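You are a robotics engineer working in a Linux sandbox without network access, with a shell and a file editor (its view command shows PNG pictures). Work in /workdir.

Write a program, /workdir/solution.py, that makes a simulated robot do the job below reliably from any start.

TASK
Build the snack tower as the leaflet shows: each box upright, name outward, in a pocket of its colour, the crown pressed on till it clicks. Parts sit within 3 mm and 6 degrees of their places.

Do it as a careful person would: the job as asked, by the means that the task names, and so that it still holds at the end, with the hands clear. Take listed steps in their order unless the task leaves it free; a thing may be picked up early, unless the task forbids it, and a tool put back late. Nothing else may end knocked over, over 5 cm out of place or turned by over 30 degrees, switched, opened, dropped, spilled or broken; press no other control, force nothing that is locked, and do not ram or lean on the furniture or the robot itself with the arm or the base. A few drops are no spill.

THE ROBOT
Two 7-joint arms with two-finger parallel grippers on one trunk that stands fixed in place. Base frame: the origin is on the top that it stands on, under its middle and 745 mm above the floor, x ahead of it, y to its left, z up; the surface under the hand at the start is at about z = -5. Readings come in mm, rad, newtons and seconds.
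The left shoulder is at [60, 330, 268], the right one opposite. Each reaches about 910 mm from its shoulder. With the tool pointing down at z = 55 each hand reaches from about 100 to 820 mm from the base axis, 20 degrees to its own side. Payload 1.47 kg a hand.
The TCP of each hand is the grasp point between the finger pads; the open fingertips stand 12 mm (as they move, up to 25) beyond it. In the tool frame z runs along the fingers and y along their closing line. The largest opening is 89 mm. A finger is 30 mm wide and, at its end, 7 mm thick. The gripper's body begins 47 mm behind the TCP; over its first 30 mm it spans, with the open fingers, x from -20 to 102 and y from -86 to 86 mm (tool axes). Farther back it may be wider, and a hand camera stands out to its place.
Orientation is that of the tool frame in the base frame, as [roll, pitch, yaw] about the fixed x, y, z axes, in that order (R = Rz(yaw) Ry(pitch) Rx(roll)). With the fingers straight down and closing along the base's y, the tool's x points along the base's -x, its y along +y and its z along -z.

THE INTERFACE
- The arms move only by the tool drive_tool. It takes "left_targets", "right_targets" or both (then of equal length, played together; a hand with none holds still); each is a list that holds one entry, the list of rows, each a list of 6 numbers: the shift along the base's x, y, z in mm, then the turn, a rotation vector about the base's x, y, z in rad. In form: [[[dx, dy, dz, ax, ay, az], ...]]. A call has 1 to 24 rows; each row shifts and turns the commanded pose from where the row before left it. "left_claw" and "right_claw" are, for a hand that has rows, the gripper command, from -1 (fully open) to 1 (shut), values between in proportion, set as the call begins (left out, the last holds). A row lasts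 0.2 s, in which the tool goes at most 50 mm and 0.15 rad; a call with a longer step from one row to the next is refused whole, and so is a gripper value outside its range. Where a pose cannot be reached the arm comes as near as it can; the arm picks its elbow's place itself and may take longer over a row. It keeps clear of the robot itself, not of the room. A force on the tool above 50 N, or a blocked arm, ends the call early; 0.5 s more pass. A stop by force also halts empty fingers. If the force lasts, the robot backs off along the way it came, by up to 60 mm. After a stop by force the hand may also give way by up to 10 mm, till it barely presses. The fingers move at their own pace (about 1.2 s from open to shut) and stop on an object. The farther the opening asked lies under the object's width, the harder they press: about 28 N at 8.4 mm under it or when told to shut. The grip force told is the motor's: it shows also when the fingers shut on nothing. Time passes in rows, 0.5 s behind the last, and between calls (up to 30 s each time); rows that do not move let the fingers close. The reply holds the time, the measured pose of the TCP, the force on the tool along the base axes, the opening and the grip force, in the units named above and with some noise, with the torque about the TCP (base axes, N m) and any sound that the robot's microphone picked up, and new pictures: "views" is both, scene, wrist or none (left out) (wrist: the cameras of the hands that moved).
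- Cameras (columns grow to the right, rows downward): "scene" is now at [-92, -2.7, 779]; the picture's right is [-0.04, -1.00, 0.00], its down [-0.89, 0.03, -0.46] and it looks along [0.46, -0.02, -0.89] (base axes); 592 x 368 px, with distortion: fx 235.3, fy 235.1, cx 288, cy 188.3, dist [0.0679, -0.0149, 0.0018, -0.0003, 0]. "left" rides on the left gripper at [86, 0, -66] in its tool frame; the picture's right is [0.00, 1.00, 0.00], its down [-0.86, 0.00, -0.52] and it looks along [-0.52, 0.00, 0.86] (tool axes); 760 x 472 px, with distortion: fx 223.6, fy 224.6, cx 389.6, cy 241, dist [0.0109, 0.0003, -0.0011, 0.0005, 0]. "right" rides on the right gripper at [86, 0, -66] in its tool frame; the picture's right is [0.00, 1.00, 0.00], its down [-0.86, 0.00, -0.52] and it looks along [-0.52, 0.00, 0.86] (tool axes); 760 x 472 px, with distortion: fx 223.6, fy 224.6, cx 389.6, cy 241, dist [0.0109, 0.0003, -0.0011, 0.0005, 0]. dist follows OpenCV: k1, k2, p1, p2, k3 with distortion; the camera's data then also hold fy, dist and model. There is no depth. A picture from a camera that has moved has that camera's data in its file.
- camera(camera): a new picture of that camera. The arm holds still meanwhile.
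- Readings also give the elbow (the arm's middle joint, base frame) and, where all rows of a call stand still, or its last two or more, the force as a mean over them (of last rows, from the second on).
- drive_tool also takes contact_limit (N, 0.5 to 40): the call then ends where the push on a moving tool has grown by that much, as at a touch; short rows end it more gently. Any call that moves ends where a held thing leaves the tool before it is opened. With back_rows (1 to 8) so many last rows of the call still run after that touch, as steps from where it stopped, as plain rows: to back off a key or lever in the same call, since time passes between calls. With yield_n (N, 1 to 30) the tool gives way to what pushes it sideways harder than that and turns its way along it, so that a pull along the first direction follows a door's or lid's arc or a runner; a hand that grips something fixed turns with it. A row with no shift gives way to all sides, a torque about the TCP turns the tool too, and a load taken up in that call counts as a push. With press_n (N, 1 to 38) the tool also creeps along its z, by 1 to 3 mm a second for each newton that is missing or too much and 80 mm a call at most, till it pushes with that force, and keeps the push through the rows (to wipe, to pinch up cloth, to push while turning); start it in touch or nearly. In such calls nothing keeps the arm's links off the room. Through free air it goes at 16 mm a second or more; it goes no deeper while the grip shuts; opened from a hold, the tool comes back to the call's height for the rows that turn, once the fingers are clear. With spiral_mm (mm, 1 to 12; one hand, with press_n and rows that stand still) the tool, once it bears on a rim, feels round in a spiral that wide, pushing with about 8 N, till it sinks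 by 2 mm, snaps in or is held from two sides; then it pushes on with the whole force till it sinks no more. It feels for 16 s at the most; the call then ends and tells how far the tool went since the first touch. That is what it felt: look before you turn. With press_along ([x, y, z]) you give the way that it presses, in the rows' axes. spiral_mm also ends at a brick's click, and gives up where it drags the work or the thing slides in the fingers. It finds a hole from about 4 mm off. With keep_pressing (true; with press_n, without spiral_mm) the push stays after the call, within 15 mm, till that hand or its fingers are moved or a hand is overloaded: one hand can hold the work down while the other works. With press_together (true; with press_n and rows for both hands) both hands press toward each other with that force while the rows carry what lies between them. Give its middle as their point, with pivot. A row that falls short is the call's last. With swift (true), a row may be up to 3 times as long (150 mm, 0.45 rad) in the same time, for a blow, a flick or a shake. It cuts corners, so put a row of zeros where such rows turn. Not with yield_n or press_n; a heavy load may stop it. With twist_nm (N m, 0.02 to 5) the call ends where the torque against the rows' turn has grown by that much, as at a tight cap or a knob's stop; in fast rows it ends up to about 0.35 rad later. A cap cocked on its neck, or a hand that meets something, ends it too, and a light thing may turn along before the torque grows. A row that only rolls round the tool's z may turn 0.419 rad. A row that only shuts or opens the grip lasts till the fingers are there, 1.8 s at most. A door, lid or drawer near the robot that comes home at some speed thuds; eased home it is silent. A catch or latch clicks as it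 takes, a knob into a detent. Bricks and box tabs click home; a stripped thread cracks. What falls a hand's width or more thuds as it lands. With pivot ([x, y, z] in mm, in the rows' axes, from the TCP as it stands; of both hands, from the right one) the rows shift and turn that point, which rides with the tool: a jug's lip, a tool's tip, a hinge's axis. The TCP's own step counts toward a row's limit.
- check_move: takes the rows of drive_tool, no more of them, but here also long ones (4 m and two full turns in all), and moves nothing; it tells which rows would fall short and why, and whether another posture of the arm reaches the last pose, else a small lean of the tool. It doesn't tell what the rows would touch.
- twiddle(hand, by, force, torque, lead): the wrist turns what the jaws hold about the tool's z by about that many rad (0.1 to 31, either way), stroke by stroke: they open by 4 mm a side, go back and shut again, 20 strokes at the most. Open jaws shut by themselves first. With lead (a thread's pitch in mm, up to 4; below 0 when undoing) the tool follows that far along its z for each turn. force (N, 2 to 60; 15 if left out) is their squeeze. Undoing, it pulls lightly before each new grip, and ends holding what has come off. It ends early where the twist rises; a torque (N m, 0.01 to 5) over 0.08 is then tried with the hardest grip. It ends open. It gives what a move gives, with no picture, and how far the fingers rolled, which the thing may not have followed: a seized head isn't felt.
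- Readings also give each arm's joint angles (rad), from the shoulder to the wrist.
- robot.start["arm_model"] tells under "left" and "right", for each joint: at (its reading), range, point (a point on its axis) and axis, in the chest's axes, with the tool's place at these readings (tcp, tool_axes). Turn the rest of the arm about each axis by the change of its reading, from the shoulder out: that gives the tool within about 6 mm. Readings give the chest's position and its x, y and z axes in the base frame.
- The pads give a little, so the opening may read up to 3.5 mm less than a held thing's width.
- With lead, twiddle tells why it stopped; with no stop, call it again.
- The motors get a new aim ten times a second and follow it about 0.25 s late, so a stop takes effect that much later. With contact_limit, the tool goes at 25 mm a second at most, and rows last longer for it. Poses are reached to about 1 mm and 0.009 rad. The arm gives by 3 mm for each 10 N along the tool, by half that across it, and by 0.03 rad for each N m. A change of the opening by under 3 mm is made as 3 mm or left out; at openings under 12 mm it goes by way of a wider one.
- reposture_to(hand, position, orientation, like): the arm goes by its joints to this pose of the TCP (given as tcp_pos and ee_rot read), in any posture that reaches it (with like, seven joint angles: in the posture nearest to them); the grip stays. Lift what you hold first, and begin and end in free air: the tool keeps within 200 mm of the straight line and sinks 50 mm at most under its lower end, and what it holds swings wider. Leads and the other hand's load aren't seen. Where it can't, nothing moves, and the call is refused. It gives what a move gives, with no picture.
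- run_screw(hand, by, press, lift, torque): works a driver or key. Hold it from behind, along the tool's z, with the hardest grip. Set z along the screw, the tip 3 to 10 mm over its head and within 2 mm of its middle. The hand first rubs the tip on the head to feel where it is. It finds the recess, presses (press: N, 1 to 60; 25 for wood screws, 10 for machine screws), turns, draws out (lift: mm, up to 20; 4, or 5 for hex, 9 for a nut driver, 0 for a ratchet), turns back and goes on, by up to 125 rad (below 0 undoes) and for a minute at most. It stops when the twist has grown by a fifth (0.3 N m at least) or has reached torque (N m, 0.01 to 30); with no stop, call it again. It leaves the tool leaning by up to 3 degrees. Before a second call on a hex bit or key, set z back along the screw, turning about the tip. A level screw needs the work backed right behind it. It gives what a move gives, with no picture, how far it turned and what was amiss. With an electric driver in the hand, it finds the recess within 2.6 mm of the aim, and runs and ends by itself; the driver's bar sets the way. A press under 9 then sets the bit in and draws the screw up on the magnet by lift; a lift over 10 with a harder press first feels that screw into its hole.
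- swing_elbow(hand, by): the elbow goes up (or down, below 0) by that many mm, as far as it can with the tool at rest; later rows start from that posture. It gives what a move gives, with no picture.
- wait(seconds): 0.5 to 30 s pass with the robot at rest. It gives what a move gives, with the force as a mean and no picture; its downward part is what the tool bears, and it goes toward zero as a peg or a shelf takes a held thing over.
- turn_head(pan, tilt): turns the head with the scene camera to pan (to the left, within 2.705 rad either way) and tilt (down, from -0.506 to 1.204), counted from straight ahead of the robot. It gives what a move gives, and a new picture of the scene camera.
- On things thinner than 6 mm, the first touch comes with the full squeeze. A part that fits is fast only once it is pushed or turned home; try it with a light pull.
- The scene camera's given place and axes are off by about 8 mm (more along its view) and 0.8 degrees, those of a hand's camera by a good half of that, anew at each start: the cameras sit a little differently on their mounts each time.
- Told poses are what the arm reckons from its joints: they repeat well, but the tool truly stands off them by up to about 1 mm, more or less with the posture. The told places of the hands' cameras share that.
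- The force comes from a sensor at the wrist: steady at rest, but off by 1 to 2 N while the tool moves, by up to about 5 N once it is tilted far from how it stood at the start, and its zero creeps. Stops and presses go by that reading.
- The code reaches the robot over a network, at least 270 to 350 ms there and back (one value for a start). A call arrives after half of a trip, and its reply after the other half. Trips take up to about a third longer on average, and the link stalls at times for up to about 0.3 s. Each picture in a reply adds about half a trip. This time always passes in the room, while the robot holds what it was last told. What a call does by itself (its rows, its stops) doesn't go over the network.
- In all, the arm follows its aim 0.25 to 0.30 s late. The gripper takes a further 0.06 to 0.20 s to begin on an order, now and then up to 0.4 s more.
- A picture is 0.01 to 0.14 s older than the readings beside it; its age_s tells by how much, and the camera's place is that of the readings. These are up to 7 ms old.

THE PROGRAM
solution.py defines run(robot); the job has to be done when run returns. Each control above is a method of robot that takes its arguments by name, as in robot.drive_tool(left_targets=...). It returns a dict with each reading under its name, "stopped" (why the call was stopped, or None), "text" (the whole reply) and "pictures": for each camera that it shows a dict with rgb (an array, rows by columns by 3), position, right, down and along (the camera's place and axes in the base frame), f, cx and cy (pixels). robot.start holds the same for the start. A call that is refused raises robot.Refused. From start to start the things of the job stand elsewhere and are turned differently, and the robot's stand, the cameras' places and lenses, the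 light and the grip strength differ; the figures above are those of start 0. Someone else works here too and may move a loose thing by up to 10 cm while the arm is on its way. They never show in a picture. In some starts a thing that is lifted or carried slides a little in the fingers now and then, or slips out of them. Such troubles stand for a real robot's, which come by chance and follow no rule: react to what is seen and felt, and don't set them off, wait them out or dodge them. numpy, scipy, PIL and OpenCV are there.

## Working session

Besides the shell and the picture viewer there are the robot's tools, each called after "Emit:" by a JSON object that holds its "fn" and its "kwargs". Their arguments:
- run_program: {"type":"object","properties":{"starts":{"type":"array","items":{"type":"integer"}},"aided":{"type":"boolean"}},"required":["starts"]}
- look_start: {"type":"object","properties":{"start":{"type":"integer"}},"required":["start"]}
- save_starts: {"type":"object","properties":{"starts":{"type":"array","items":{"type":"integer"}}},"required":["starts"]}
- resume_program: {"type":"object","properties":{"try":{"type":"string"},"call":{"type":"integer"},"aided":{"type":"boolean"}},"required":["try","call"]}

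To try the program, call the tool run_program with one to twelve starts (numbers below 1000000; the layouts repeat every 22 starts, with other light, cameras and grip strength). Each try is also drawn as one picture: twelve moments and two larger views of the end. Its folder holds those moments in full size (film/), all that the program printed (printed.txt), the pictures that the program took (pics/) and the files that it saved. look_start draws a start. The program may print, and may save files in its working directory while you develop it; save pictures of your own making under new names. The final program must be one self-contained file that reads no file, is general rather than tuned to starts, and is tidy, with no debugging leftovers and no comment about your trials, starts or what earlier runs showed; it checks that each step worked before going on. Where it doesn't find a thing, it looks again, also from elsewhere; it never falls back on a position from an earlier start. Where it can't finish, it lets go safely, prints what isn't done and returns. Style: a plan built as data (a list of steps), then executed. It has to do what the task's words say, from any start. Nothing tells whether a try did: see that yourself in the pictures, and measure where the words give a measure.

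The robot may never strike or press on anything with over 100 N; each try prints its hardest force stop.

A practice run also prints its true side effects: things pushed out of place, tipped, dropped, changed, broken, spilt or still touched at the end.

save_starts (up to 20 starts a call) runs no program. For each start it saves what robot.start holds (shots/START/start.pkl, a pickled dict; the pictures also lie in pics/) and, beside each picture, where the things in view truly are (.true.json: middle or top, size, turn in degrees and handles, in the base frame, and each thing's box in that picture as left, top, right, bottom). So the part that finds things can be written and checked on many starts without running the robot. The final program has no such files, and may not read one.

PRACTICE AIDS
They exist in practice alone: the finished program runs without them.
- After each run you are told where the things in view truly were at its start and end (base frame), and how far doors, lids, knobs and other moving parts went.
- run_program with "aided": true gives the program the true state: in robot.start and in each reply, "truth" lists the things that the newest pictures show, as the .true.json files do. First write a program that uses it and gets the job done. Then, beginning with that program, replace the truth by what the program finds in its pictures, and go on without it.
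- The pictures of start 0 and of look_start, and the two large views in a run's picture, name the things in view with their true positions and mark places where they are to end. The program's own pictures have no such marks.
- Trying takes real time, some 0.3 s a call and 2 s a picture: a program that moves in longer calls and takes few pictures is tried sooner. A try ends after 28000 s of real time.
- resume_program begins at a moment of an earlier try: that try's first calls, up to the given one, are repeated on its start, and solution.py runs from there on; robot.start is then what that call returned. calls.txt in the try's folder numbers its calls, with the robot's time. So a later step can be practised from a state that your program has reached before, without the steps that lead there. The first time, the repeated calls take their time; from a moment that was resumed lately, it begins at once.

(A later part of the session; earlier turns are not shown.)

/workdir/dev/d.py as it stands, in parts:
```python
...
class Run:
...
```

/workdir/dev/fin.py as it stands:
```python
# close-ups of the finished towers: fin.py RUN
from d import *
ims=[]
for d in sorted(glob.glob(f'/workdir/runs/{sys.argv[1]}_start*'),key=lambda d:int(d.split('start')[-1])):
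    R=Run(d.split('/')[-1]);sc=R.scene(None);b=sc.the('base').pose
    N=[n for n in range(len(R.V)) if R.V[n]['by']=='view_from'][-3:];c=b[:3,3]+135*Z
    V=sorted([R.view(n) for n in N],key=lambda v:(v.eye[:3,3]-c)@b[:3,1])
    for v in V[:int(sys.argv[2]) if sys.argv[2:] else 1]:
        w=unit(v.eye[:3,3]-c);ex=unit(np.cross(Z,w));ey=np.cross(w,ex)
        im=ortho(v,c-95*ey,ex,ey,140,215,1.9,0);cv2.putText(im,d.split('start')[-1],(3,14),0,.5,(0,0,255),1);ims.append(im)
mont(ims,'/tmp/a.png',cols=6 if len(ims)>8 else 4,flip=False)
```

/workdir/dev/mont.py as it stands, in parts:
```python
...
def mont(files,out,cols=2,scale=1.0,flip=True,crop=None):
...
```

Emit:
{"fn": "run_program", "kwargs": {"starts": [88,89,90,91,92,93,94,96,97,98,99,100], "aided": true}}

```text
start 88: the program ran to its end; ended at 1372 s after 608 calls; force stops 0; side effects: none; picture: runs/035_start88/film.png
truly, at the start (base frame, mm): tower base middle [293.0, 7.0, 8.0], turned -77.0 degrees; tower drum middle [428.0, 194.0, 40.0], turned 77.0 degrees; upper tier middle [506.0, -117.0, 33.0], turned -77.0 degrees; wafer snack box middle [213.0, 163.0, 30.0], turned -170.0 degrees; cracker snack box middle [269.0, 173.0, 30.0], turned 111.0 degrees; wafer snack box middle [126.0, 27.0, 30.0], turned -55.0 degrees; cracker snack box middle [169.0, 228.0, 30.0], turned 25.0 degrees; wafer snack box middle [179.0, 298.0, 30.0], turned -112.0 degrees; cracker snack box middle [369.0, 402.0, 30.0], turned 99.0 degrees; wafer snack box middle [459.0, 1.0, 30.0], turned -64.0 degrees; cracker snack box middle [110.0, 81.0, 30.0], turned 32.0 degrees; coconut snack box middle [69.0, 198.0, 23.0], turned -138.0 degrees; coconut snack box middle [253.0, 347.0, 23.0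], turned -79.0 degrees; coconut snack box middle [424.0, 342.0, 23.0], turned -135.0 degrees; coconut snack box middle [256.0, 233.0, 23.0], turned 179.0 degrees; large ribbon hoop middle [336.0, -205.0, 11.0], turned -77.0 degrees
truly, at the end (base frame, mm): tower base middle [293.0, 7.0, 8.0], turned -77.0 degrees; tower drum middle [294.0, 7.0, 54.0], turned -77.0 degrees; upper tier middle [294.0, 7.0, 126.0], turned 12.0 degrees; wafer snack box middle [308.0, -59.0, 44.0], turned 13.0 degrees; cracker snack box middle [350.0, -28.0, 44.0], turned 58.0 degrees; wafer snack box middle [360.0, 23.0, 44.0], turned 103.0 degrees; cracker snack box middle [235.0, 44.0, 44.0], turned -122.0 degrees; wafer snack box middle [278.0, 73.0, 44.0], turned -167.0 degrees; cracker snack box middle [257.0, -50.0, 44.0], turned -32.0 degrees; wafer snack box middle [228.0, -9.0, 44.0], turned -77.0 degrees; cracker snack box middle [329.0, 65.0, 44.0], turned 148.0 degrees; coconut snack box middle [302.0, -29.0, 121.0], turned 12.0 degrees; coconut snack box middle [287.0, 43.0, 121.0], turned -168.0 degrees; coconut snack box middle [330.0, 14.0, 121.0], turned 102.0 degrees; coconut snack box middle [258.0, -1.0, 121.0], turned -78.0 degrees; large ribbon hoop middle [285.0, 8.0, 41.0], turned -77.0 degrees
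fit tier: the tier slipped out of the hand x1 | fit purple box: right hand would fall short: row 5, 6 (row 5: the arm  x1 | fit crown: the crown slipped out of the hand x1 | fit topper: the topper slipped out of the hand x1
The tower is built.
END real 1449 cpu 125 sim 1371 calls 605 pics 157

start 89: the program ran to its end; ended at 2106 s after 968 calls; force stops 0; side effects: none; picture: runs/035_start89/film.png
truly, at the start (base frame, mm): tower base middle [321.0, -270.0, 14.0], turned -89.0 degrees; tower drum middle [500.0, 143.0, 46.0], turned 19.0 degrees; upper tier middle [507.0, -467.0, 39.0], turned -83.0 degrees; wafer snack box middle [374.0, -123.0, 36.0], turned 47.0 degrees; cracker snack box middle [283.0, 21.0, 36.0], turned 32.0 degrees; wafer snack box middle [333.0, -45.0, 36.0], turned 179.0 degrees; cracker snack box middle [312.0, -101.0, 36.0], turned -24.0 degrees; wafer snack box middle [485.0, -148.0, 36.0], turned -102.0 degrees; cracker snack box middle [193.0, -34.0, 36.0], turned -124.0 degrees; wafer snack box middle [551.0, -265.0, 36.0], turned 1.0 degrees; cracker snack box middle [500.0, 67.0, 36.0], turned 175.0 degrees; coconut snack box middle [270.0, 82.0, 29.0], turned 118.0 degrees; coconut snack box middle [225.0, -141.0, 29.0], turned -22.0 degrees; coconut snack box middle [457.0, -84.0, 29.0], turned 46.0 degrees; coconut snack box middle [368.0, 9.0, 29.0], turned -135.0 degrees; large ribbon hoop middle [157.0, -513.0, 17.0], turned 109.0 degrees
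truly, at the end (base frame, mm): tower base middle [321.0, -270.0, 14.0], turned -89.0 degrees; tower drum middle [321.0, -271.0, 60.0], turned 91.0 degrees; upper tier middle [321.0, -271.0, 132.0], turned 2.0 degrees; wafer snack box middle [252.0, -272.0, 50.0], turned -89.0 degrees; cracker snack box middle [367.0, -222.0, 50.0], turned 136.0 degrees; wafer snack box middle [389.0, -270.0, 50.0], turned 91.0 degrees; cracker snack box middle [370.0, -318.0, 50.0], turned 46.0 degrees; wafer snack box middle [319.0, -202.0, 50.0], turned -179.0 degrees; cracker snack box middle [273.0, -318.0, 50.0], turned -44.0 degrees; wafer snack box middle [322.0, -339.0, 50.0], turned 0.0 degrees; cracker snack box middle [272.0, -223.0, 50.0], turned -134.0 degrees; coconut snack box middle [358.0, -270.0, 127.0], turned 92.0 degrees; coconut snack box middle [284.0, -273.0, 127.0], turned -88.0 degrees; coconut snack box middle [322.0, -307.0, 127.0], turned 2.0 degrees; coconut snack box middle [319.0, -234.0, 127.0], turned -178.0 degrees; large ribbon hoop middle [321.0, -265.0, 47.0], turned -179.0 degrees
fit green box: the green box does not go down x1 | fit large hoop: the large hoop stands otherwise than it did x1 | fit crown: the crown slipped out of the hand x1 | fit topper: the topper slipped out of the hand x2 | fit topper: the hand met something beside the topper x3 | fit topper: the hand missed the topper x2 | fit topper: the topper is nowhere to be seen x1 | fit topper: the topper stands otherwise than it did x1
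The tower is built.
END real 2090 cpu 202 sim 2105 calls 967 pics 244

start 90: the program ran to its end; ended at 2153 s after 906 calls; force stops 0; side effects: none; picture: runs/035_start90/film.png
truly, at the start (base frame, mm): tower base middle [390.0, -300.0, 15.0], turned 108.0 degrees; tower drum middle [352.0, 26.0, 48.0], turned -148.0 degrees; upper tier middle [504.0, -502.0, 41.0], turned -109.0 degrees; wafer snack box middle [310.0, -139.0, 38.0], turned -44.0 degrees; cracker snack box middle [184.0, -266.0, 38.0], turned 57.0 degrees; wafer snack box middle [497.0, -137.0, 38.0], turned -12.0 degrees; cracker snack box middle [187.0, -170.0, 38.0], turned -164.0 degrees; wafer snack box middle [274.0, -83.0, 38.0], turned 108.0 degrees; cracker snack box middle [513.0, -28.0, 38.0], turned 68.0 degrees; wafer snack box middle [559.0, -247.0, 38.0], turned 51.0 degrees; cracker snack box middle [123.0, 2.0, 38.0], turned -18.0 degrees; coconut snack box middle [200.0, -35.0, 31.0], turned 146.0 degrees; coconut snack box middle [522.0, 51.0, 31.0], turned 144.0 degrees; coconut snack box middle [364.0, -99.0, 31.0], turned -128.0 degrees; coconut snack box middle [549.0, -164.0, 31.0], turned -81.0 degrees; large ribbon hoop middle [157.0, -530.0, 19.0], turned 125.0 degrees
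truly, at the end (base frame, mm): tower base middle [390.0, -300.0, 15.0], turned 108.0 degrees; tower drum middle [390.0, -300.0, 62.0], turned -72.0 degrees; upper tier middle [391.0, -300.0, 134.0], turned -72.0 degrees; wafer snack box middle [411.0, -365.0, 52.0], turned 18.0 degrees; cracker snack box middle [329.0, -268.0, 52.0], turned -117.0 degrees; wafer snack box middle [325.0, -321.0, 52.0], turned -72.0 degrees; cracker snack box middle [421.0, -240.0, 52.0], turned 153.0 degrees; wafer snack box middle [370.0, -236.0, 52.0], turned -162.0 degrees; cracker snack box middle [451.0, -331.0, 52.0], turned 63.0 degrees; wafer snack box middle [455.0, -279.0, 52.0], turned 108.0 degrees; cracker snack box middle [359.0, -360.0, 52.0], turned -27.0 degrees; coconut snack box middle [403.0, -334.0, 129.0], turned 18.0 degrees; coconut snack box middle [426.0, -288.0, 129.0], turned 108.0 degrees; coconut snack box middle [355.0, -312.0, 129.0], turned -72.0 degrees; coconut snack box middle [380.0, -265.0, 129.0], turned -162.0 degrees; large ribbon hoop middle [384.0, -300.0, 49.0], turned -72.0 degrees
fit drum: the drum slipped out of the hand x1 | fit purple box: the purple box stands otherwise than it did x1 | fit purple box: the purple box slipped out of the hand x1 | fit small hoop: the small hoop stands otherwise than it did x1 | fit small hoop: the small hoop slipped out of the hand x1 | fit crown: the crown slipped out of the hand x1 | fit topper: the topper slipped out of the hand x1 | fit topper: the topper is nowhere to be seen x9
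Not done: fit topper, centre topper, inspect crown
END real 2164 cpu 312 sim 2153 calls 906 pics 277

start 91: the program ran to its end; ended at 1957 s after 888 calls; force stops 0; side effects: none; picture: runs/035_start91/film.png
truly, at the start (base frame, mm): tower base middle [273.0, -114.0, 10.0], turned -100.0 degrees; tower drum middle [448.0, -119.0, 42.0], turned -143.0 degrees; upper tier middle [486.0, -310.0, 36.0], turned -90.0 degrees; wafer snack box middle [346.0, 82.0, 32.0], turned -92.0 degrees; cracker snack box middle [236.0, 95.0, 32.0], turned 113.0 degrees; wafer snack box middle [277.0, 162.0, 32.0], turned -61.0 degrees; cracker snack box middle [492.0, 213.0, 32.0], turned 101.0 degrees; wafer snack box middle [345.0, 169.0, 32.0], turned -45.0 degrees; cracker snack box middle [294.0, 34.0, 32.0], turned -31.0 degrees; wafer snack box middle [411.0, -194.0, 32.0], turned -90.0 degrees; cracker snack box middle [479.0, -5.0, 32.0], turned 58.0 degrees; coconut snack box middle [315.0, 263.0, 26.0], turned -154.0 degrees; coconut snack box middle [179.0, 131.0, 26.0], turned 164.0 degrees; coconut snack box middle [242.0, 263.0, 26.0], turned 30.0 degrees; coconut snack box middle [431.0, 197.0, 26.0], turned -99.0 degrees; large ribbon hoop middle [260.0, -328.0, 14.0], turned -93.0 degrees
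truly, at the end (base frame, mm): tower base middle [273.0, -114.0, 10.0], turned -100.0 degrees; tower drum middle [273.0, -115.0, 56.0], turned -99.0 degrees; upper tier middle [273.0, -115.0, 129.0], turned 80.0 degrees; wafer snack box middle [205.0, -102.0, 46.0], turned -100.0 degrees; cracker snack box middle [328.0, -76.0, 46.0], turned 124.0 degrees; wafer snack box middle [261.0, -181.0, 46.0], turned -11.0 degrees; cracker snack box middle [217.0, -154.0, 46.0], turned -55.0 degrees; wafer snack box middle [340.0, -127.0, 46.0], turned 80.0 degrees; cracker snack box middle [234.0, -59.0, 46.0], turned -145.0 degrees; wafer snack box middle [284.0, -47.0, 46.0], turned 170.0 degrees; cracker snack box middle [311.0, -170.0, 46.0], turned 34.0 degrees; coconut snack box middle [280.0, -79.0, 124.0], turned 170.0 degrees; coconut snack box middle [237.0, -109.0, 124.0], turned -100.0 degrees; coconut snack box middle [267.0, -151.0, 124.0], turned -11.0 degrees; coconut snack box middle [310.0, -122.0, 124.0], turned 80.0 degrees; large ribbon hoop middle [268.0, -114.0, 44.0], turned -100.0 degrees
fit drum: the drum slipped out of the hand x1 | fit yellow box: the yellow box slipped out of the hand x2 | fit yellow box: the hand met something beside the yellow box x1 | fit yellow box: a part is no longer where it was x1 | inspect base: a yellow box is out of its seat x1 | fit large hoop: the large hoop slipped out of the hand x1 | fit crown: the crown slipped out of the hand x1 | fit crown: the crown does not go down x1
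The tower is built.
END real 2005 cpu 212 sim 1957 calls 886 pics 227

start 92: the program ran to its end; ended at 1914 s after 902 calls; force stops 0; side effects: none; picture: runs/035_start92/film.png
truly, at the start (base frame, mm): tower base middle [304.0, -349.0, 8.0], turned -92.0 degrees; tower drum middle [480.0, -218.0, 40.0], turned -1.0 degrees; upper tier middle [541.0, -512.0, 33.0], turned -84.0 degrees; wafer snack box middle [464.0, -374.0, 30.0], turned 6.0 degrees; cracker snack box middle [117.0, -107.0, 30.0], turned 71.0 degrees; wafer snack box middle [483.0, -37.0, 30.0], turned 9.0 degrees; cracker snack box middle [181.0, -156.0, 30.0], turned 0.0 degrees; wafer snack box middle [519.0, -340.0, 30.0], turned 111.0 degrees; cracker snack box middle [126.0, -215.0, 30.0], turned 65.0 degrees; wafer snack box middle [68.0, -58.0, 30.0], turned 109.0 degrees; cracker snack box middle [251.0, -224.0, 30.0], turned -171.0 degrees; coconut snack box middle [445.0, -136.0, 23.0], turned -69.0 degrees; coconut snack box middle [34.0, -236.0, 23.0], turned 40.0 degrees; coconut snack box middle [386.0, -221.0, 23.0], turned -16.0 degrees; coconut snack box middle [323.0, -18.0, 23.0], turned -147.0 degrees; large ribbon hoop middle [281.0, -554.0, 11.0], turned -94.0 degrees
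truly, at the end (base frame, mm): tower base middle [304.0, -349.0, 8.0], turned -92.0 degrees; upper tier middle [304.0, -349.0, 126.0], turned 177.0 degrees; wafer snack box middle [302.0, -417.0, 44.0], turned -2.0 degrees; cracker snack box middle [257.0, -300.0, 44.0], turned -137.0 degrees; wafer snack box middle [372.0, -352.0, 44.0], turned 88.0 degrees; cracker snack box middle [351.0, -399.0, 44.0], turned 43.0 degrees; wafer snack box middle [306.0, -282.0, 44.0], turned 178.0 degrees; cracker snack box middle [254.0, -396.0, 44.0], turned -47.0 degrees; wafer snack box middle [236.0, -347.0, 44.0], turned -92.0 degrees; cracker snack box middle [353.0, -303.0, 44.0], turned 133.0 degrees; coconut snack box middle [303.0, -386.0, 121.0], turned -3.0 degrees; coconut snack box middle [307.0, -313.0, 121.0], turned 177.0 degrees; coconut snack box middle [268.0, -347.0, 121.0], turned -93.0 degrees; coconut snack box middle [341.0, -351.0, 121.0], turned 87.0 degrees; large ribbon hoop middle [304.0, -355.0, 41.0], turned -2.0 degrees; small ribbon hoop middle [304.0, -355.0, 119.0], turned -1.0 degrees
fit drum: the drum slipped out of the hand x1 | fit small hoop: the small hoop stands otherwise than it did x1 | fit crown: the crown slipped out of the hand x1 | fit topper: the topper slipped out of the hand x2 | fit topper: the topper does not go down x2 | fit topper: the topper is nowhere to be seen x1 | fit topper: a part is no longer where it was x1
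The tower is built.
END real 1993 cpu 208 sim 1914 calls 902 pics 241

start 93: the program ran to its end; ended at 1261 s after 591 calls; force stops 0; side effects: none; picture: runs/035_start93/film.png
truly, at the start (base frame, mm): tower base middle [326.0, -403.0, 7.0], turned 5.0 degrees; tower drum middle [466.0, -353.0, 40.0], turned 178.0 degrees; upper tier middle [541.0, -558.0, 33.0], turned -84.0 degrees; cracker snack box middle [544.0, -44.0, 30.0], turned -35.0 degrees; wafer snack box middle [532.0, -290.0, 30.0], turned -31.0 degrees; cracker snack box middle [154.0, -67.0, 30.0], turned 129.0 degrees; wafer snack box middle [332.0, -87.0, 30.0], turned 76.0 degrees; cracker snack box middle [168.0, -244.0, 30.0], turned 127.0 degrees; wafer snack box middle [274.0, -80.0, 30.0], turned 26.0 degrees; cracker snack box middle [471.0, -193.0, 30.0], turned 15.0 degrees; coconut snack box middle [285.0, -256.0, 23.0], turned 114.0 degrees; coconut snack box middle [382.0, -203.0, 23.0], turned 46.0 degrees; coconut snack box middle [471.0, -258.0, 23.0], turned 97.0 degrees; coconut snack box middle [112.0, -169.0, 23.0], turned -45.0 degrees; large ribbon hoop middle [314.0, -610.0, 11.0], turned -82.0 degrees; small ribbon hoop middle [526.0, -707.0, 7.0], turned -78.0 degrees
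truly, at the end (base frame, mm): tower base middle [326.0, -403.0, 7.0], turned 5.0 degrees; tower drum middle [326.0, -403.0, 54.0], turned -85.0 degrees; upper tier middle [327.0, -404.0, 126.0], turned -85.0 degrees; wafer snack box middle [259.0, -410.0, 44.0], turned -85.0 degrees; cracker snack box middle [370.0, -351.0, 44.0], turned 140.0 degrees; wafer snack box middle [394.0, -398.0, 44.0], turned 95.0 degrees; cracker snack box middle [274.0, -360.0, 44.0], turned -130.0 degrees; wafer snack box middle [319.0, -336.0, 44.0], turned -175.0 degrees; cracker snack box middle [283.0, -456.0, 44.0], turned -40.0 degrees; wafer snack box middle [333.0, -472.0, 44.0], turned 5.0 degrees; cracker snack box middle [378.0, -447.0, 44.0], turned 50.0 degrees; coconut snack box middle [324.0, -367.0, 121.0], turned -175.0 degrees; coconut snack box middle [330.0, -440.0, 121.0], turned 5.0 degrees; coconut snack box middle [363.0, -400.0, 121.0], turned 95.0 degrees; coconut snack box middle [290.0, -407.0, 121.0], turned -85.0 degrees; large ribbon hoop middle [319.0, -403.0, 41.0], turned -85.0 degrees
fit purple box: the purple box slipped out of the hand x1 | fit small hoop: the small hoop stands otherwise than it did x1 | fit crown: the crown slipped out of the hand x1 | fit topper: the topper slipped out of the hand x1
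The tower is built.
END real 1472 cpu 161 sim 1261 calls 591 pics 161

start 94: the program ran to its end; ended at 1356 s after 625 calls; force stops 0; side effects: none; picture: runs/035_start94/film.png
truly, at the start (base frame, mm): tower base middle [326.0, -225.0, 11.0], turned -85.0 degrees; tower drum middle [426.0, -63.0, 43.0], turned 81.0 degrees; upper tier middle [383.0, -398.0, 36.0], turned -175.0 degrees; wafer snack box middle [189.0, -174.0, 33.0], turned 164.0 degrees; cracker snack box middle [474.0, 122.0, 33.0], turned 84.0 degrees; wafer snack box middle [181.0, -232.0, 33.0], turned 16.0 degrees; cracker snack box middle [490.0, -300.0, 33.0], turned 59.0 degrees; wafer snack box middle [113.0, -175.0, 33.0], turned 45.0 degrees; cracker snack box middle [342.0, -73.0, 33.0], turned 26.0 degrees; wafer snack box middle [250.0, -49.0, 33.0], turned 36.0 degrees; cracker snack box middle [472.0, -217.0, 33.0], turned 27.0 degrees; coconut snack box middle [110.0, -16.0, 26.0], turned 167.0 degrees; coconut snack box middle [206.0, 72.0, 26.0], turned 48.0 degrees; coconut snack box middle [367.0, 118.0, 26.0], turned -179.0 degrees; coconut snack box middle [333.0, 2.0, 26.0], turned -134.0 degrees; large ribbon hoop middle [212.0, -446.0, 14.0], turned 3.0 degrees
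truly, at the end (base frame, mm): tower base middle [326.0, -225.0, 11.0], turned -85.0 degrees; tower drum middle [326.0, -224.0, 57.0], turned 95.0 degrees; upper tier middle [327.0, -224.0, 129.0], turned -86.0 degrees; wafer snack box middle [394.0, -219.0, 47.0], turned 95.0 degrees; cracker snack box middle [283.0, -276.0, 47.0], turned -40.0 degrees; wafer snack box middle [331.0, -292.0, 47.0], turned 5.0 degrees; cracker snack box middle [377.0, -269.0, 47.0], turned 50.0 degrees; wafer snack box middle [321.0, -157.0, 47.0], turned -175.0 degrees; cracker snack box middle [274.0, -181.0, 47.0], turned -130.0 degrees; wafer snack box middle [259.0, -230.0, 47.0], turned -85.0 degrees; cracker snack box middle [370.0, -173.0, 47.0], turned 140.0 degrees; coconut snack box middle [324.0, -188.0, 124.0], turned -176.0 degrees; coconut snack box middle [363.0, -221.0, 124.0], turned 94.0 degrees; coconut snack box middle [330.0, -261.0, 124.0], turned 4.0 degrees; coconut snack box middle [290.0, -227.0, 124.0], turned -86.0 degrees; large ribbon hoop middle [321.0, -225.0, 44.0], turned -85.0 degrees
fit crown: the crown slipped out of the hand x1 | fit topper: the topper slipped out of the hand x1
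The tower is built.
END real 1464 cpu 141 sim 1356 calls 625 pics 167

start 96: the program ran to its end; ended at 1418 s after 575 calls; force stops 0; side effects: none; picture: runs/035_start96/film.png
truly, at the start (base frame, mm): tower base middle [273.0, -227.0, 6.0], turned -102.0 degrees; tower drum middle [421.0, 80.0, 38.0], turned 52.0 degrees; upper tier middle [430.0, -446.0, 32.0], turned -99.0 degrees; wafer snack box middle [142.0, -58.0, 28.0], turned 124.0 degrees; cracker snack box middle [495.0, 105.0, 28.0], turned -106.0 degrees; wafer snack box middle [153.0, -128.0, 28.0], turned 107.0 degrees; cracker snack box middle [125.0, 14.0, 28.0], turned -173.0 degrees; wafer snack box middle [431.0, -312.0, 28.0], turned -148.0 degrees; cracker snack box middle [412.0, -201.0, 28.0], turned 60.0 degrees; wafer snack box middle [423.0, -33.0, 28.0], turned 53.0 degrees; cracker snack box middle [220.0, -77.0, 28.0], turned 37.0 degrees; coconut snack box middle [265.0, 9.0, 22.0], turned 67.0 degrees; coconut snack box middle [219.0, 42.0, 22.0], turned 55.0 degrees; coconut snack box middle [416.0, -108.0, 22.0], turned 43.0 degrees; coconut snack box middle [202.0, 186.0, 22.0], turned -127.0 degrees; large ribbon hoop middle [209.0, -453.0, 10.0], turned -98.0 degrees
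truly, at the end (base frame, mm): tower base middle [273.0, -227.0, 6.0], turned -102.0 degrees; tower drum middle [273.0, -227.0, 52.0], turned 168.0 degrees; upper tier middle [371.0, -305.0, 63.0], turned 43.0 degrees; wafer snack box middle [287.0, -161.0, 42.0], turned 168.0 degrees; cracker snack box middle [237.0, -170.0, 42.0], turned -147.0 degrees; wafer snack box middle [337.0, -241.0, 43.0], turned 78.0 degrees; cracker snack box middle [308.0, -282.0, 43.0], turned 33.0 degrees; wafer snack box middle [206.0, -213.0, 42.0], turned -103.0 degrees; cracker snack box middle [216.0, -263.0, 42.0], turned -58.0 degrees; wafer snack box middle [259.0, -293.0, 42.0], turned -12.0 degrees; cracker snack box middle [330.0, -190.0, 42.0], turned 123.0 degrees; coconut snack box middle [265.0, 9.0, 22.0], turned 67.0 degrees; coconut snack box middle [219.0, 42.0, 22.0], turned 55.0 degrees; coconut snack box middle [416.0, -108.0, 22.0], turned 43.0 degrees; coconut snack box middle [202.0, 186.0, 22.0], turned -127.0 degrees; large ribbon hoop middle [271.0, -233.0, 40.0], turned -12.0 degrees
fit tier: the tier slipped out of the hand x1 | fit tier: the tier is nowhere to be seen x9
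Not done: fit tier, fit purple box, inspect tier, fit small 
END real 1458 cpu 187 sim 1417 calls 575 pics 191

start 97: the program ran to its end; ended at 1487 s after 702 calls; force stops 0; side effects: none; picture: runs/035_start97/film.png
truly, at the start (base frame, mm): tower base middle [267.0, -334.0, 15.0], turned -5.0 degrees; tower drum middle [462.0, -349.0, 48.0], turned -175.0 degrees; upper tier middle [445.0, -539.0, 41.0], turned -94.0 degrees; wafer snack box middle [373.0, -39.0, 37.0], turned 138.0 degrees; cracker snack box middle [465.0, -119.0, 37.0], turned -31.0 degrees; wafer snack box middle [289.0, -34.0, 37.0], turned -9.0 degrees; cracker snack box middle [138.0, 18.0, 37.0], turned 153.0 degrees; wafer snack box middle [261.0, -86.0, 37.0], turned 107.0 degrees; cracker snack box middle [150.0, -157.0, 37.0], turned 55.0 degrees; wafer snack box middle [487.0, -189.0, 37.0], turned 166.0 degrees; cracker snack box middle [458.0, -56.0, 37.0], turned -114.0 degrees; coconut snack box middle [135.0, -222.0, 31.0], turned -125.0 degrees; coconut snack box middle [295.0, 30.0, 31.0], turned 44.0 degrees; coconut snack box middle [68.0, -109.0, 31.0], turned -132.0 degrees; coconut snack box middle [483.0, -266.0, 31.0], turned -6.0 degrees; large ribbon hoop middle [48.0, -520.0, 19.0], turned 179.0 degrees
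truly, at the end (base frame, mm): tower base middle [283.0, -334.0, 15.0], turned -5.0 degrees; tower drum middle [283.0, -334.0, 62.0], turned -5.0 degrees; upper tier middle [283.0, -333.0, 134.0], turned 85.0 degrees; wafer snack box middle [351.0, -340.0, 51.0], turned 85.0 degrees; cracker snack box middle [230.0, -378.0, 51.0], turned -50.0 degrees; wafer snack box middle [276.0, -401.0, 51.0], turned -5.0 degrees; cracker snack box middle [239.0, -283.0, 51.0], turned -140.0 degrees; wafer snack box middle [289.0, -266.0, 51.0], turned 175.0 degrees; cracker snack box middle [335.0, -291.0, 51.0], turned 130.0 degrees; wafer snack box middle [215.0, -328.0, 51.0], turned -95.0 degrees; cracker snack box middle [326.0, -386.0, 51.0], turned 40.0 degrees; coconut snack box middle [246.0, -330.0, 129.0], turned -95.0 degrees; coconut snack box middle [280.0, -370.0, 129.0], turned -5.0 degrees; coconut snack box middle [286.0, -297.0, 129.0], turned 175.0 degrees; coconut snack box middle [320.0, -337.0, 129.0], turned 85.0 degrees; large ribbon hoop middle [282.0, -341.0, 49.0], turned -6.0 degrees
fit large hoop: the large hoop stands otherwise than it did x1 | fit large hoop: the large hoop slipped out of the hand x2 | fit crown: the crown slipped out of the hand x1 | fit topper: the topper slipped out of the hand x1
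The tower is built.
END real 1708 cpu 198 sim 1487 calls 702 pics 179

start 98: the program ran to its end; ended at 987 s after 382 calls; force stops 0; side effects: none; picture: runs/035_start98/film.png
truly, at the start (base frame, mm): tower base middle [232.0, -294.0, 6.0], turned -106.0 degrees; tower drum middle [429.0, -232.0, 38.0], turned -109.0 degrees; upper tier middle [313.0, -536.0, 31.0], turned 75.0 degrees; wafer snack box middle [297.0, -76.0, 28.0], turned 11.0 degrees; cracker snack box middle [238.0, -116.0, 28.0], turned -164.0 degrees; wafer snack box middle [10.0, -236.0, 28.0], turned 85.0 degrees; cracker snack box middle [293.0, -172.0, 28.0], turned -127.0 degrees; wafer snack box middle [156.0, -25.0, 28.0], turned 177.0 degrees; cracker snack box middle [145.0, -91.0, 28.0], turned 50.0 degrees; wafer snack box middle [281.0, 14.0, 28.0], turned 10.0 degrees; cracker snack box middle [409.0, -310.0, 28.0], turned 109.0 degrees; coconut snack box middle [135.0, 64.0, 21.0], turned -131.0 degrees; coconut snack box middle [56.0, -168.0, 21.0], turned -9.0 degrees; coconut snack box middle [353.0, -181.0, 21.0], turned -160.0 degrees; coconut snack box middle [440.0, -130.0, 21.0], turned -44.0 degrees; large ribbon hoop middle [98.0, -497.0, 9.0], turned -104.0 degrees
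truly, at the end (base frame, mm): tower base middle [274.0, -297.0, 6.0], turned -106.0 degrees; tower drum middle [274.0, -297.0, 52.0], turned -16.0 degrees; upper tier middle [313.0, -536.0, 31.0], turned 75.0 degrees; wafer snack box middle [208.0, -278.0, 42.0], turned -106.0 degrees; cracker snack box middle [334.0, -263.0, 42.0], turned 119.0 degrees; wafer snack box middle [255.0, -361.0, 42.0], turned -16.0 degrees; cracker snack box middle [240.0, -238.0, 42.0], turned -151.0 degrees; wafer snack box middle [340.0, -315.0, 42.0], turned 74.0 degrees; cracker snack box middle [166.0, -254.0, 6.0], turned -33.0 degrees; wafer snack box middle [292.0, -232.0, 42.0], turned 164.0 degrees; cracker snack box middle [307.0, -356.0, 42.0], turned 29.0 degrees; coconut snack box middle [135.0, 64.0, 21.0], turned -131.0 degrees; coconut snack box middle [224.0, -58.0, -1.0], turned 90.0 degrees; coconut snack box middle [353.0, -181.0, 21.0], turned -160.0 degrees; coconut snack box middle [440.0, -130.0, 21.0], turned -44.0 degrees; large ribbon hoop middle [98.0, -497.0, 9.0], turned -104.0 degrees
fit green box: the green box slipped out of the hand x1 | fit green box: the purple box slipped out of the hand x1 | fit green box: no hand can get at the part x8
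Not done: fit green box, inspect base, fit large hoop, centr
END real 1230 cpu 195 sim 987 calls 382 pics 104

start 99: the program ran to its end; ended at 1836 s after 789 calls; force stops 0; side effects: none; picture: runs/035_start99/film.png
truly, at the start (base frame, mm): tower base middle [334.0, -9.0, 10.0], turned -79.0 degrees; tower drum middle [274.0, 124.0, 42.0], turned 104.0 degrees; upper tier middle [525.0, -149.0, 36.0], turned -76.0 degrees; wafer snack box middle [300.0, 213.0, 32.0], turned -39.0 degrees; cracker snack box middle [66.0, 110.0, 32.0], turned 37.0 degrees; wafer snack box middle [345.0, 351.0, 32.0], turned -156.0 degrees; cracker snack box middle [203.0, -95.0, 32.0], turned 101.0 degrees; wafer snack box middle [515.0, 29.0, 32.0], turned 69.0 degrees; cracker snack box middle [161.0, 10.0, 32.0], turned -88.0 degrees; wafer snack box middle [303.0, 283.0, 32.0], turned 35.0 degrees; cracker snack box middle [382.0, 443.0, 32.0], turned 123.0 degrees; coconut snack box middle [225.0, 241.0, 26.0], turned 16.0 degrees; coconut snack box middle [365.0, 139.0, 26.0], turned -65.0 degrees; coconut snack box middle [228.0, 369.0, 26.0], turned 34.0 degrees; coconut snack box middle [249.0, 193.0, 26.0], turned 115.0 degrees; large ribbon hoop middle [337.0, -221.0, 14.0], turned -83.0 degrees
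truly, at the end (base frame, mm): tower base middle [333.0, -13.0, 10.0], turned -79.0 degrees; tower drum middle [334.0, -13.0, 56.0], turned -169.0 degrees; upper tier middle [334.0, -13.0, 129.0], turned -78.0 degrees; wafer snack box middle [401.0, -1.0, 46.0], turned 101.0 degrees; cracker snack box middle [295.0, -70.0, 46.0], turned -34.0 degrees; wafer snack box middle [321.0, 53.0, 46.0], turned -169.0 degrees; cracker snack box middle [277.0, 25.0, 46.0], turned -124.0 degrees; wafer snack box middle [347.0, -80.0, 46.0], turned 11.0 degrees; cracker snack box middle [372.0, 42.0, 46.0], turned 146.0 degrees; wafer snack box middle [266.0, -26.0, 46.0], turned -79.0 degrees; cracker snack box middle [389.0, -52.0, 46.0], turned 56.0 degrees; coconut snack box middle [370.0, -6.0, 124.0], turned 102.0 degrees; coconut snack box middle [298.0, -22.0, 124.0], turned -78.0 degrees; coconut snack box middle [327.0, 22.0, 124.0], turned -168.0 degrees; coconut snack box middle [342.0, -49.0, 124.0], turned 12.0 degrees; large ribbon hoop middle [326.0, -14.0, 44.0], turned -79.0 degrees
fit yellow box: the yellow box slipped out of the hand x2 | fit green box: the green box slipped out of the hand x1 | fit large hoop: the large hoop slipped out of the hand x1 | fit purple box: the purple box stands otherwise than it did x1 | fit small hoop: the small hoop slipped out of the hand x1 | fit crown: the crown slipped out of the hand x1 | fit topper: the topper slipped out of the hand x1
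The tower is built.
END real 1932 cpu 191 sim 1836 calls 789 pics 195

start 100: the program ran to its end; ended at 2156 s after 893 calls; force stops 0; side effects: none; picture: runs/035_start100/film.png
truly, at the start (base frame, mm): tower base middle [296.0, -307.0, 6.0], turned -87.0 degrees; tower drum middle [484.0, -147.0, 39.0], turned -22.0 degrees; upper tier middle [506.0, -460.0, 32.0], turned -88.0 degrees; wafer snack box middle [458.0, -337.0, 29.0], turned -178.0 degrees; cracker snack box middle [168.0, -172.0, 29.0], turned -2.0 degrees; wafer snack box middle [146.0, -245.0, 29.0], turned 11.0 degrees; cracker snack box middle [432.0, 102.0, 29.0], turned 173.0 degrees; wafer snack box middle [256.0, -56.0, 29.0], turned -13.0 degrees; cracker snack box middle [513.0, -288.0, 29.0], turned -115.0 degrees; wafer snack box middle [357.0, -62.0, 29.0], turned 99.0 degrees; cracker snack box middle [95.0, -36.0, 29.0], turned -138.0 degrees; coconut snack box middle [291.0, 22.0, 22.0], turned -146.0 degrees; coconut snack box middle [95.0, -198.0, 22.0], turned 116.0 degrees; coconut snack box middle [360.0, -133.0, 22.0], turned 104.0 degrees; coconut snack box middle [301.0, -130.0, 22.0], turned 177.0 degrees; large ribbon hoop middle [286.0, -516.0, 10.0], turned 87.0 degrees
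truly, at the end (base frame, mm): tower base middle [297.0, -307.0, 6.0], turned -87.0 degrees; tower drum middle [297.0, -307.0, 53.0], turned 3.0 degrees; upper tier middle [297.0, -307.0, 125.0], turned -178.0 degrees; wafer snack box middle [364.0, -303.0, 43.0], turned 93.0 degrees; cracker snack box middle [246.0, -262.0, 43.0], turned -132.0 degrees; wafer snack box middle [228.0, -310.0, 43.0], turned -87.0 degrees; cracker snack box middle [342.0, -257.0, 43.0], turned 138.0 degrees; wafer snack box middle [292.0, -238.0, 43.0], turned -177.0 degrees; cracker snack box middle [251.0, -357.0, 43.0], turned -42.0 degrees; wafer snack box middle [301.0, -376.0, 43.0], turned 4.0 degrees; cracker snack box middle [348.0, -352.0, 43.0], turned 48.0 degrees; coconut snack box middle [334.0, -306.0, 120.0], turned 92.0 degrees; coconut snack box middle [261.0, -310.0, 120.0], turned -88.0 degrees; coconut snack box middle [296.0, -270.0, 120.0], turned -178.0 degrees; coconut snack box middle [299.0, -344.0, 120.0], turned 2.0 degrees; large ribbon hoop middle [297.0, -300.0, 40.0], turned -176.0 degrees
fit drum: the drum slipped out of the hand x1 | fit green box: the green box slipped out of the hand x1 | fit large hoop: a part is no longer where it was x1 | fit tier: the tier slipped out of the hand x1 | fit tier: the tier does not go down x2 | fit tier: the tier did not stay where it was put x1 | fit crown: the crown slipped out of the hand x1 | fit topper: the topper slipped out of the hand x1
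The tower is built.
END real 2356 cpu 310 sim 2155 calls 892 pics 237
```

```bash
cd /workdir; cd dev; python fin.py 035; cd ../runs; for n in 88 93 94 97 99 100; do echo == $n; grep -E "DROP.*topper|SEARCH topper|MOVE.*topper" 035_start$n/trace.txt | cut -c1-200; done
```

```text
== 88
MOVE call 542 t1236 topper left 0 c0 w5 g0 lean 2/0 [360.9 269.3   4.1] [293.4   7.7 170.9]
   DROP call 551 topper [360.8 269.2 119.7] [0. 0. 5.]
   SEARCH topper [142, 143, 144] (array([360.6, 269.6,   4.6]), 'up', [0.0, 0.05, 1.0], None, np.True_)
MOVE call 559 t1270 topper right 0 c0 w5 g0 lean 3/0 [360.6 269.6   4.6] [293.4   7.7 170.9]
== 93
MOVE call 540 t1155 topper right 0 c0 w5 g0 lean 2/0 [ 518.7 -116.9    3.9] [ 326.8 -404.   171.2]
   DROP call 549 topper [ 516.9 -117.1  119.1] [0. 0. 5.]
   SEARCH topper [148, 149] (array([ 518.6, -117.2,    4.5]), 'up', [-0.01, 0.06, 1.0], None, np.True_)
MOVE call 556 t1183 topper right 0 c0 w5 g0 lean 4/0 [ 518.6 -117.2    4.5] [ 326.8 -404.   171.2]
== 94
MOVE call 543 t1189 topper right 0 c0 w5 g0 lean 2/0 [495.4  40.2   7.3] [ 326.6 -225.   174.3]
   DROP call 553 topper [486.9  -0.8 163.7] [ -4.5 -14.7  12.7]
   SEARCH topper [146, 147] (array([483.1, -26.8,  -2.4]), 'up', [0.0, 1.0, 0.01], None, np.True_)
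MOVE call 560 t1216 topper right RELAY c19 w4 g10 lean 1/0 [483.1 -26.8  -2.3] [ 440.  -345.4   -1.5]
MOVE call 579 t1264 topper right 0 c29 w4 g10 lean 53/35 [ 444.2 -345.1   -2.9] [ 326.6 -225.   174.3]
== 97
MOVE call 585 t1257 topper right 0 c0 w5 g0 lean 3/0 [ 354.5 -119.9   11.3] [ 282.4 -333.3  178.6]
   DROP call 595 topper [ 355.3 -158.4  172.5] [ -1.3 -13.7  14.5]
   SEARCH topper [150, 151] (array([ 333.3, -165.1,    0.1]), 'up', [0.02, 1.0, 0.03], None, np.True_)
MOVE call 601 t1284 topper left RELAY c22 w4 g10 lean 2/0 [ 333.3 -165.1    1.5] [ 127.4 -142.     2. ]
MOVE call 623 t1337 topper left 0 c28 w4 g10 lean 53/35 [ 127.5 -141.3    1.4] [ 282.4 -333.3  178.6]
== 99
MOVE call 734 t1713 topper left 0 c0 w5 g0 lean 2/0 [464.4 256.    5.4] [333.6 -13.6 172.6]
   DROP call 743 topper [463.6 256.5 121.4] [0. 0. 5.]
   SEARCH topper [181, 182, 183] (array([464. , 255.3,   6.4]), 'up', [0.05, 0.06, 1.0], None, np.True_)
MOVE call 752 t1749 topper left 0 c0 w5 g0 lean 4/0 [464.  255.3   6.4] [333.6 -13.6 172.6]
== 100
MOVE call 768 t1864 topper right 0 c0 w5 g0 lean 2/0 [508.2 -32.3   3.4] [ 296.6 -307.   169.7]
   DROP call 778 topper [ 442.7 -187.5  234.4] [-11.1 -14.4   8.4]
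   SEARCH topper [198, 199] None
   SEARCH topper [200, 201, 202, 203, 204, 205, 206, 207] None
   SEARCH topper [208, 209, 210] None
   SEARCH topper [211, 212, 213, 214, 215, 216, 217, 218] None
   SEARCH topper [219, 220, 221] (array([ 426.7, -193.1,   -7.9]), 'up', [0.01, 1.0, 0.02], None, np.True_)
MOVE call 839 t2037 topper right 0 c33 w4 g10 lean 47/42 [ 426.7 -193.1   -6.9] [ 296.6 -307.   169.7]
MOVE call 849 t2061 topper right 0 c28 w4 g10 lean 43/42 [ 425.3 -195.1   -7.3] [ 296.6 -307.   169.7]
```

View /tmp/a.png

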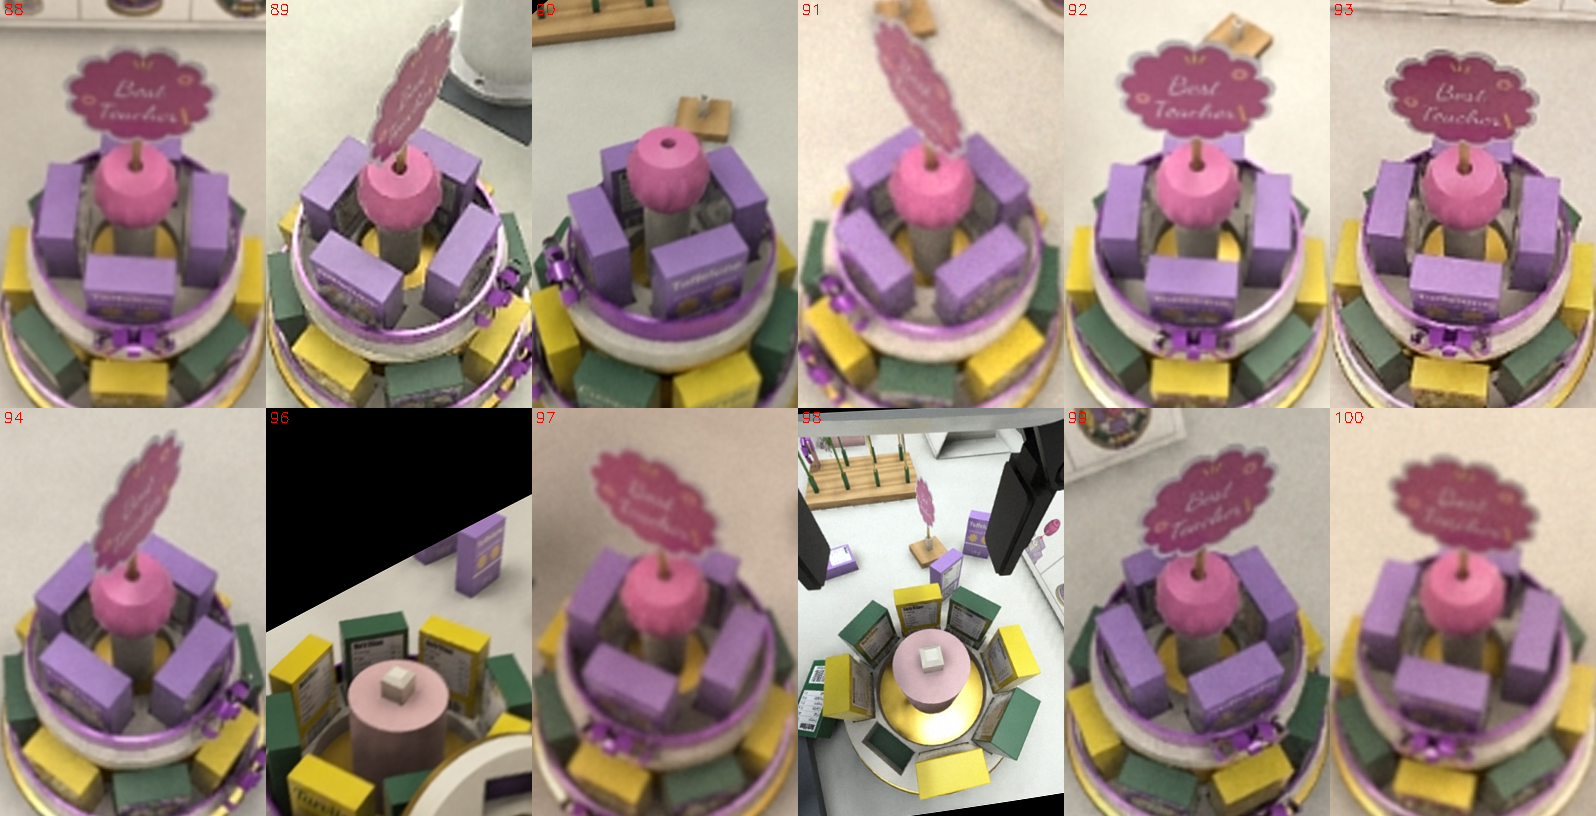

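```bash
cd /workdir/runs; grep -E "DROP.*topper|SEARCH topper" 035_start90/trace.txt | head -6 | cut -c1-200; grep -E "DROP|SEARCH" 035_start96/trace.txt | head -6| cut -c1-200;  grep -E "DROP|SEARCH|MOVE" 035_start98/trace.txt | tail -16| cut -c1-200; cat ../dev/mont.py
```

```text
   SEARCH topper [30, 31, 32] (array([443.9, -62.9,  12.1]), 'up', [-0.02, -0.0, 1.0], None, np.True_)
   DROP call 666 topper [ 442.2 -201.3  226.6] [ -5.  -16.1  10.8]
   SEARCH topper [178, 179, 180] None
   SEARCH topper [181, 182, 183, 184, 185, 186, 187, 188] None
   SEARCH topper [189, 190, 191] None
   SEARCH topper [192, 193, 194, 195, 196, 197, 198, 199] None
   DROP call 317 tier [ 376.6 -309.8  165. ] [-11.7  15.    6.2]
   SEARCH tier [86, 87, 88] None
   SEARCH tier [89, 90, 91, 92, 93, 94, 95] None
   SEARCH tier [98, 99, 100] None
   SEARCH tier [101, 102, 103, 104, 105, 106, 107, 108] None
   SEARCH tier [112, 113, 114] None
   DROP call 211 green box [ 195.2 -163.9  126.3] [ 13.5 -14.5   2.6]
   SEARCH green box [57, 58, 59] (array([ 186. , -222.4,    6.1]), 'up', [0.31, 0.95, -0.02], None, np.True_)
MOVE call 222 t498 green box left 135 c1 w18 g0 lean 0/0 [ 237.8 -116.    -9.6] [ 333.6 -263.3    4.8]
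MOVE call 246 t556 green box left 225 c2 w18 g0 lean 0/0 [ 292.8 -171.4   -9.6] [ 240.4 -237.6    4.6]
MOVE call 266 t594 green box right 45 c3 w18 g0 lean 0/0 [ 409.1 -309.8   -9.6] [ 307.5 -355.6    4.3]
MOVE call 290 t643 purple box left RELAY c0 w18 g0 lean 0/0 [  56.4 -167.7   -9.5] [188.  -70.   -9.7]
   DROP call 303 purple box [ 108.6 -138.1  108. ] [16.7 11.   0.2]
   SEARCH purple box [77, 78, 79] (array([ 117.3, -144.4,   -0.7]), 'up', [-0.02, 1.0, 0.0], None, np.True_)
MOVE call 317 t706 purple box left RELAY c6 w42 g2 lean 1/0 [ 117.3 -144.4   -0.3] [193.1 -58.   -0.8]
   SEARCH green box [85, 86, 87] (array([ 185.9, -222.7,    5.8]), 'up', [0.34, 0.94, -0.0], None, np.True_)
   SEARCH green box [88, 89] (array([ 185.7, -222.5,    5.8]), 'up', [0.34, 0.94, 0.0], None, np.True_)
   SEARCH green box [90, 91] (array([ 185.8, -222.6,    5.9]), 'up', [0.33, 0.94, 0.0], None, np.True_)
   SEARCH green box [92, 93, 94] (array([ 186. , -222.7,    6. ]), 'up', [0.33, 0.94, -0.0], None, np.True_)
   SEARCH green box [95, 96, 97] (array([ 185.9, -222.6,    5.9]), 'up', [0.34, 0.94, 0.0], None, np.True_)
   SEARCH green box [98, 99, 100] (array([ 185.8, -222.5,    5.6]), 'up', [0.34, 0.94, -0.0], None, np.True_)
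   SEARCH green box [101, 102, 103] (array([ 185.7, -222.7,    5.5]), 'up', [0.33, 0.94, 0.01], None, np.True_)
import sys,cv2,numpy as np
def mont(files,out,cols=2,scale=1.0,flip=True,crop=None):
    ims=[]
    for f in files:
        im=cv2.imread(f) if isinstance(f,str) else f
        if crop: im=im[crop[1]:crop[3],crop[0]:crop[2]]
        if flip: im=im[::-1,::-1]
        im=cv2.resize(im,None,fx=scale,fy=scale,interpolation=cv2.INTER_CUBIC if scale>1 else cv2.INTER_AREA)
        if isinstance(f,str): cv2.putText(im,f.split('/')[-1][:-4],(3,14),0,0.5,(0,0,255),1)
        ims.append(im)
    h=max(i.shape[0] for i in ims);w=max(i.shape[1] for i in ims)
    ims=[cv2.copyMakeBorder(i,0,h-i.shape[0],0,w-i.shape[1],cv2.BORDER_CONSTANT) for i in ims]
    while len(ims)%cols: ims.append(ims[0]*0)
    cv2.imwrite(out,np.vstack([np.hstack(ims[i:i+cols]) for i in range(0,len(ims),cols)]))
```

```bash
cd /workdir/dev; python - <<'E'
from d import *
F=[]
for r,ns in (('035_start90',(178,179,180)),('035_start96',(86,87,88)),('035_start98',(92,93,94))):
    R=Run(r);F+=[R.files[n] for n in ns]
mont(F,'/tmp/a.png',3,1.0,crop=(120,0,640,330))
E
```

```text
(no output)
```

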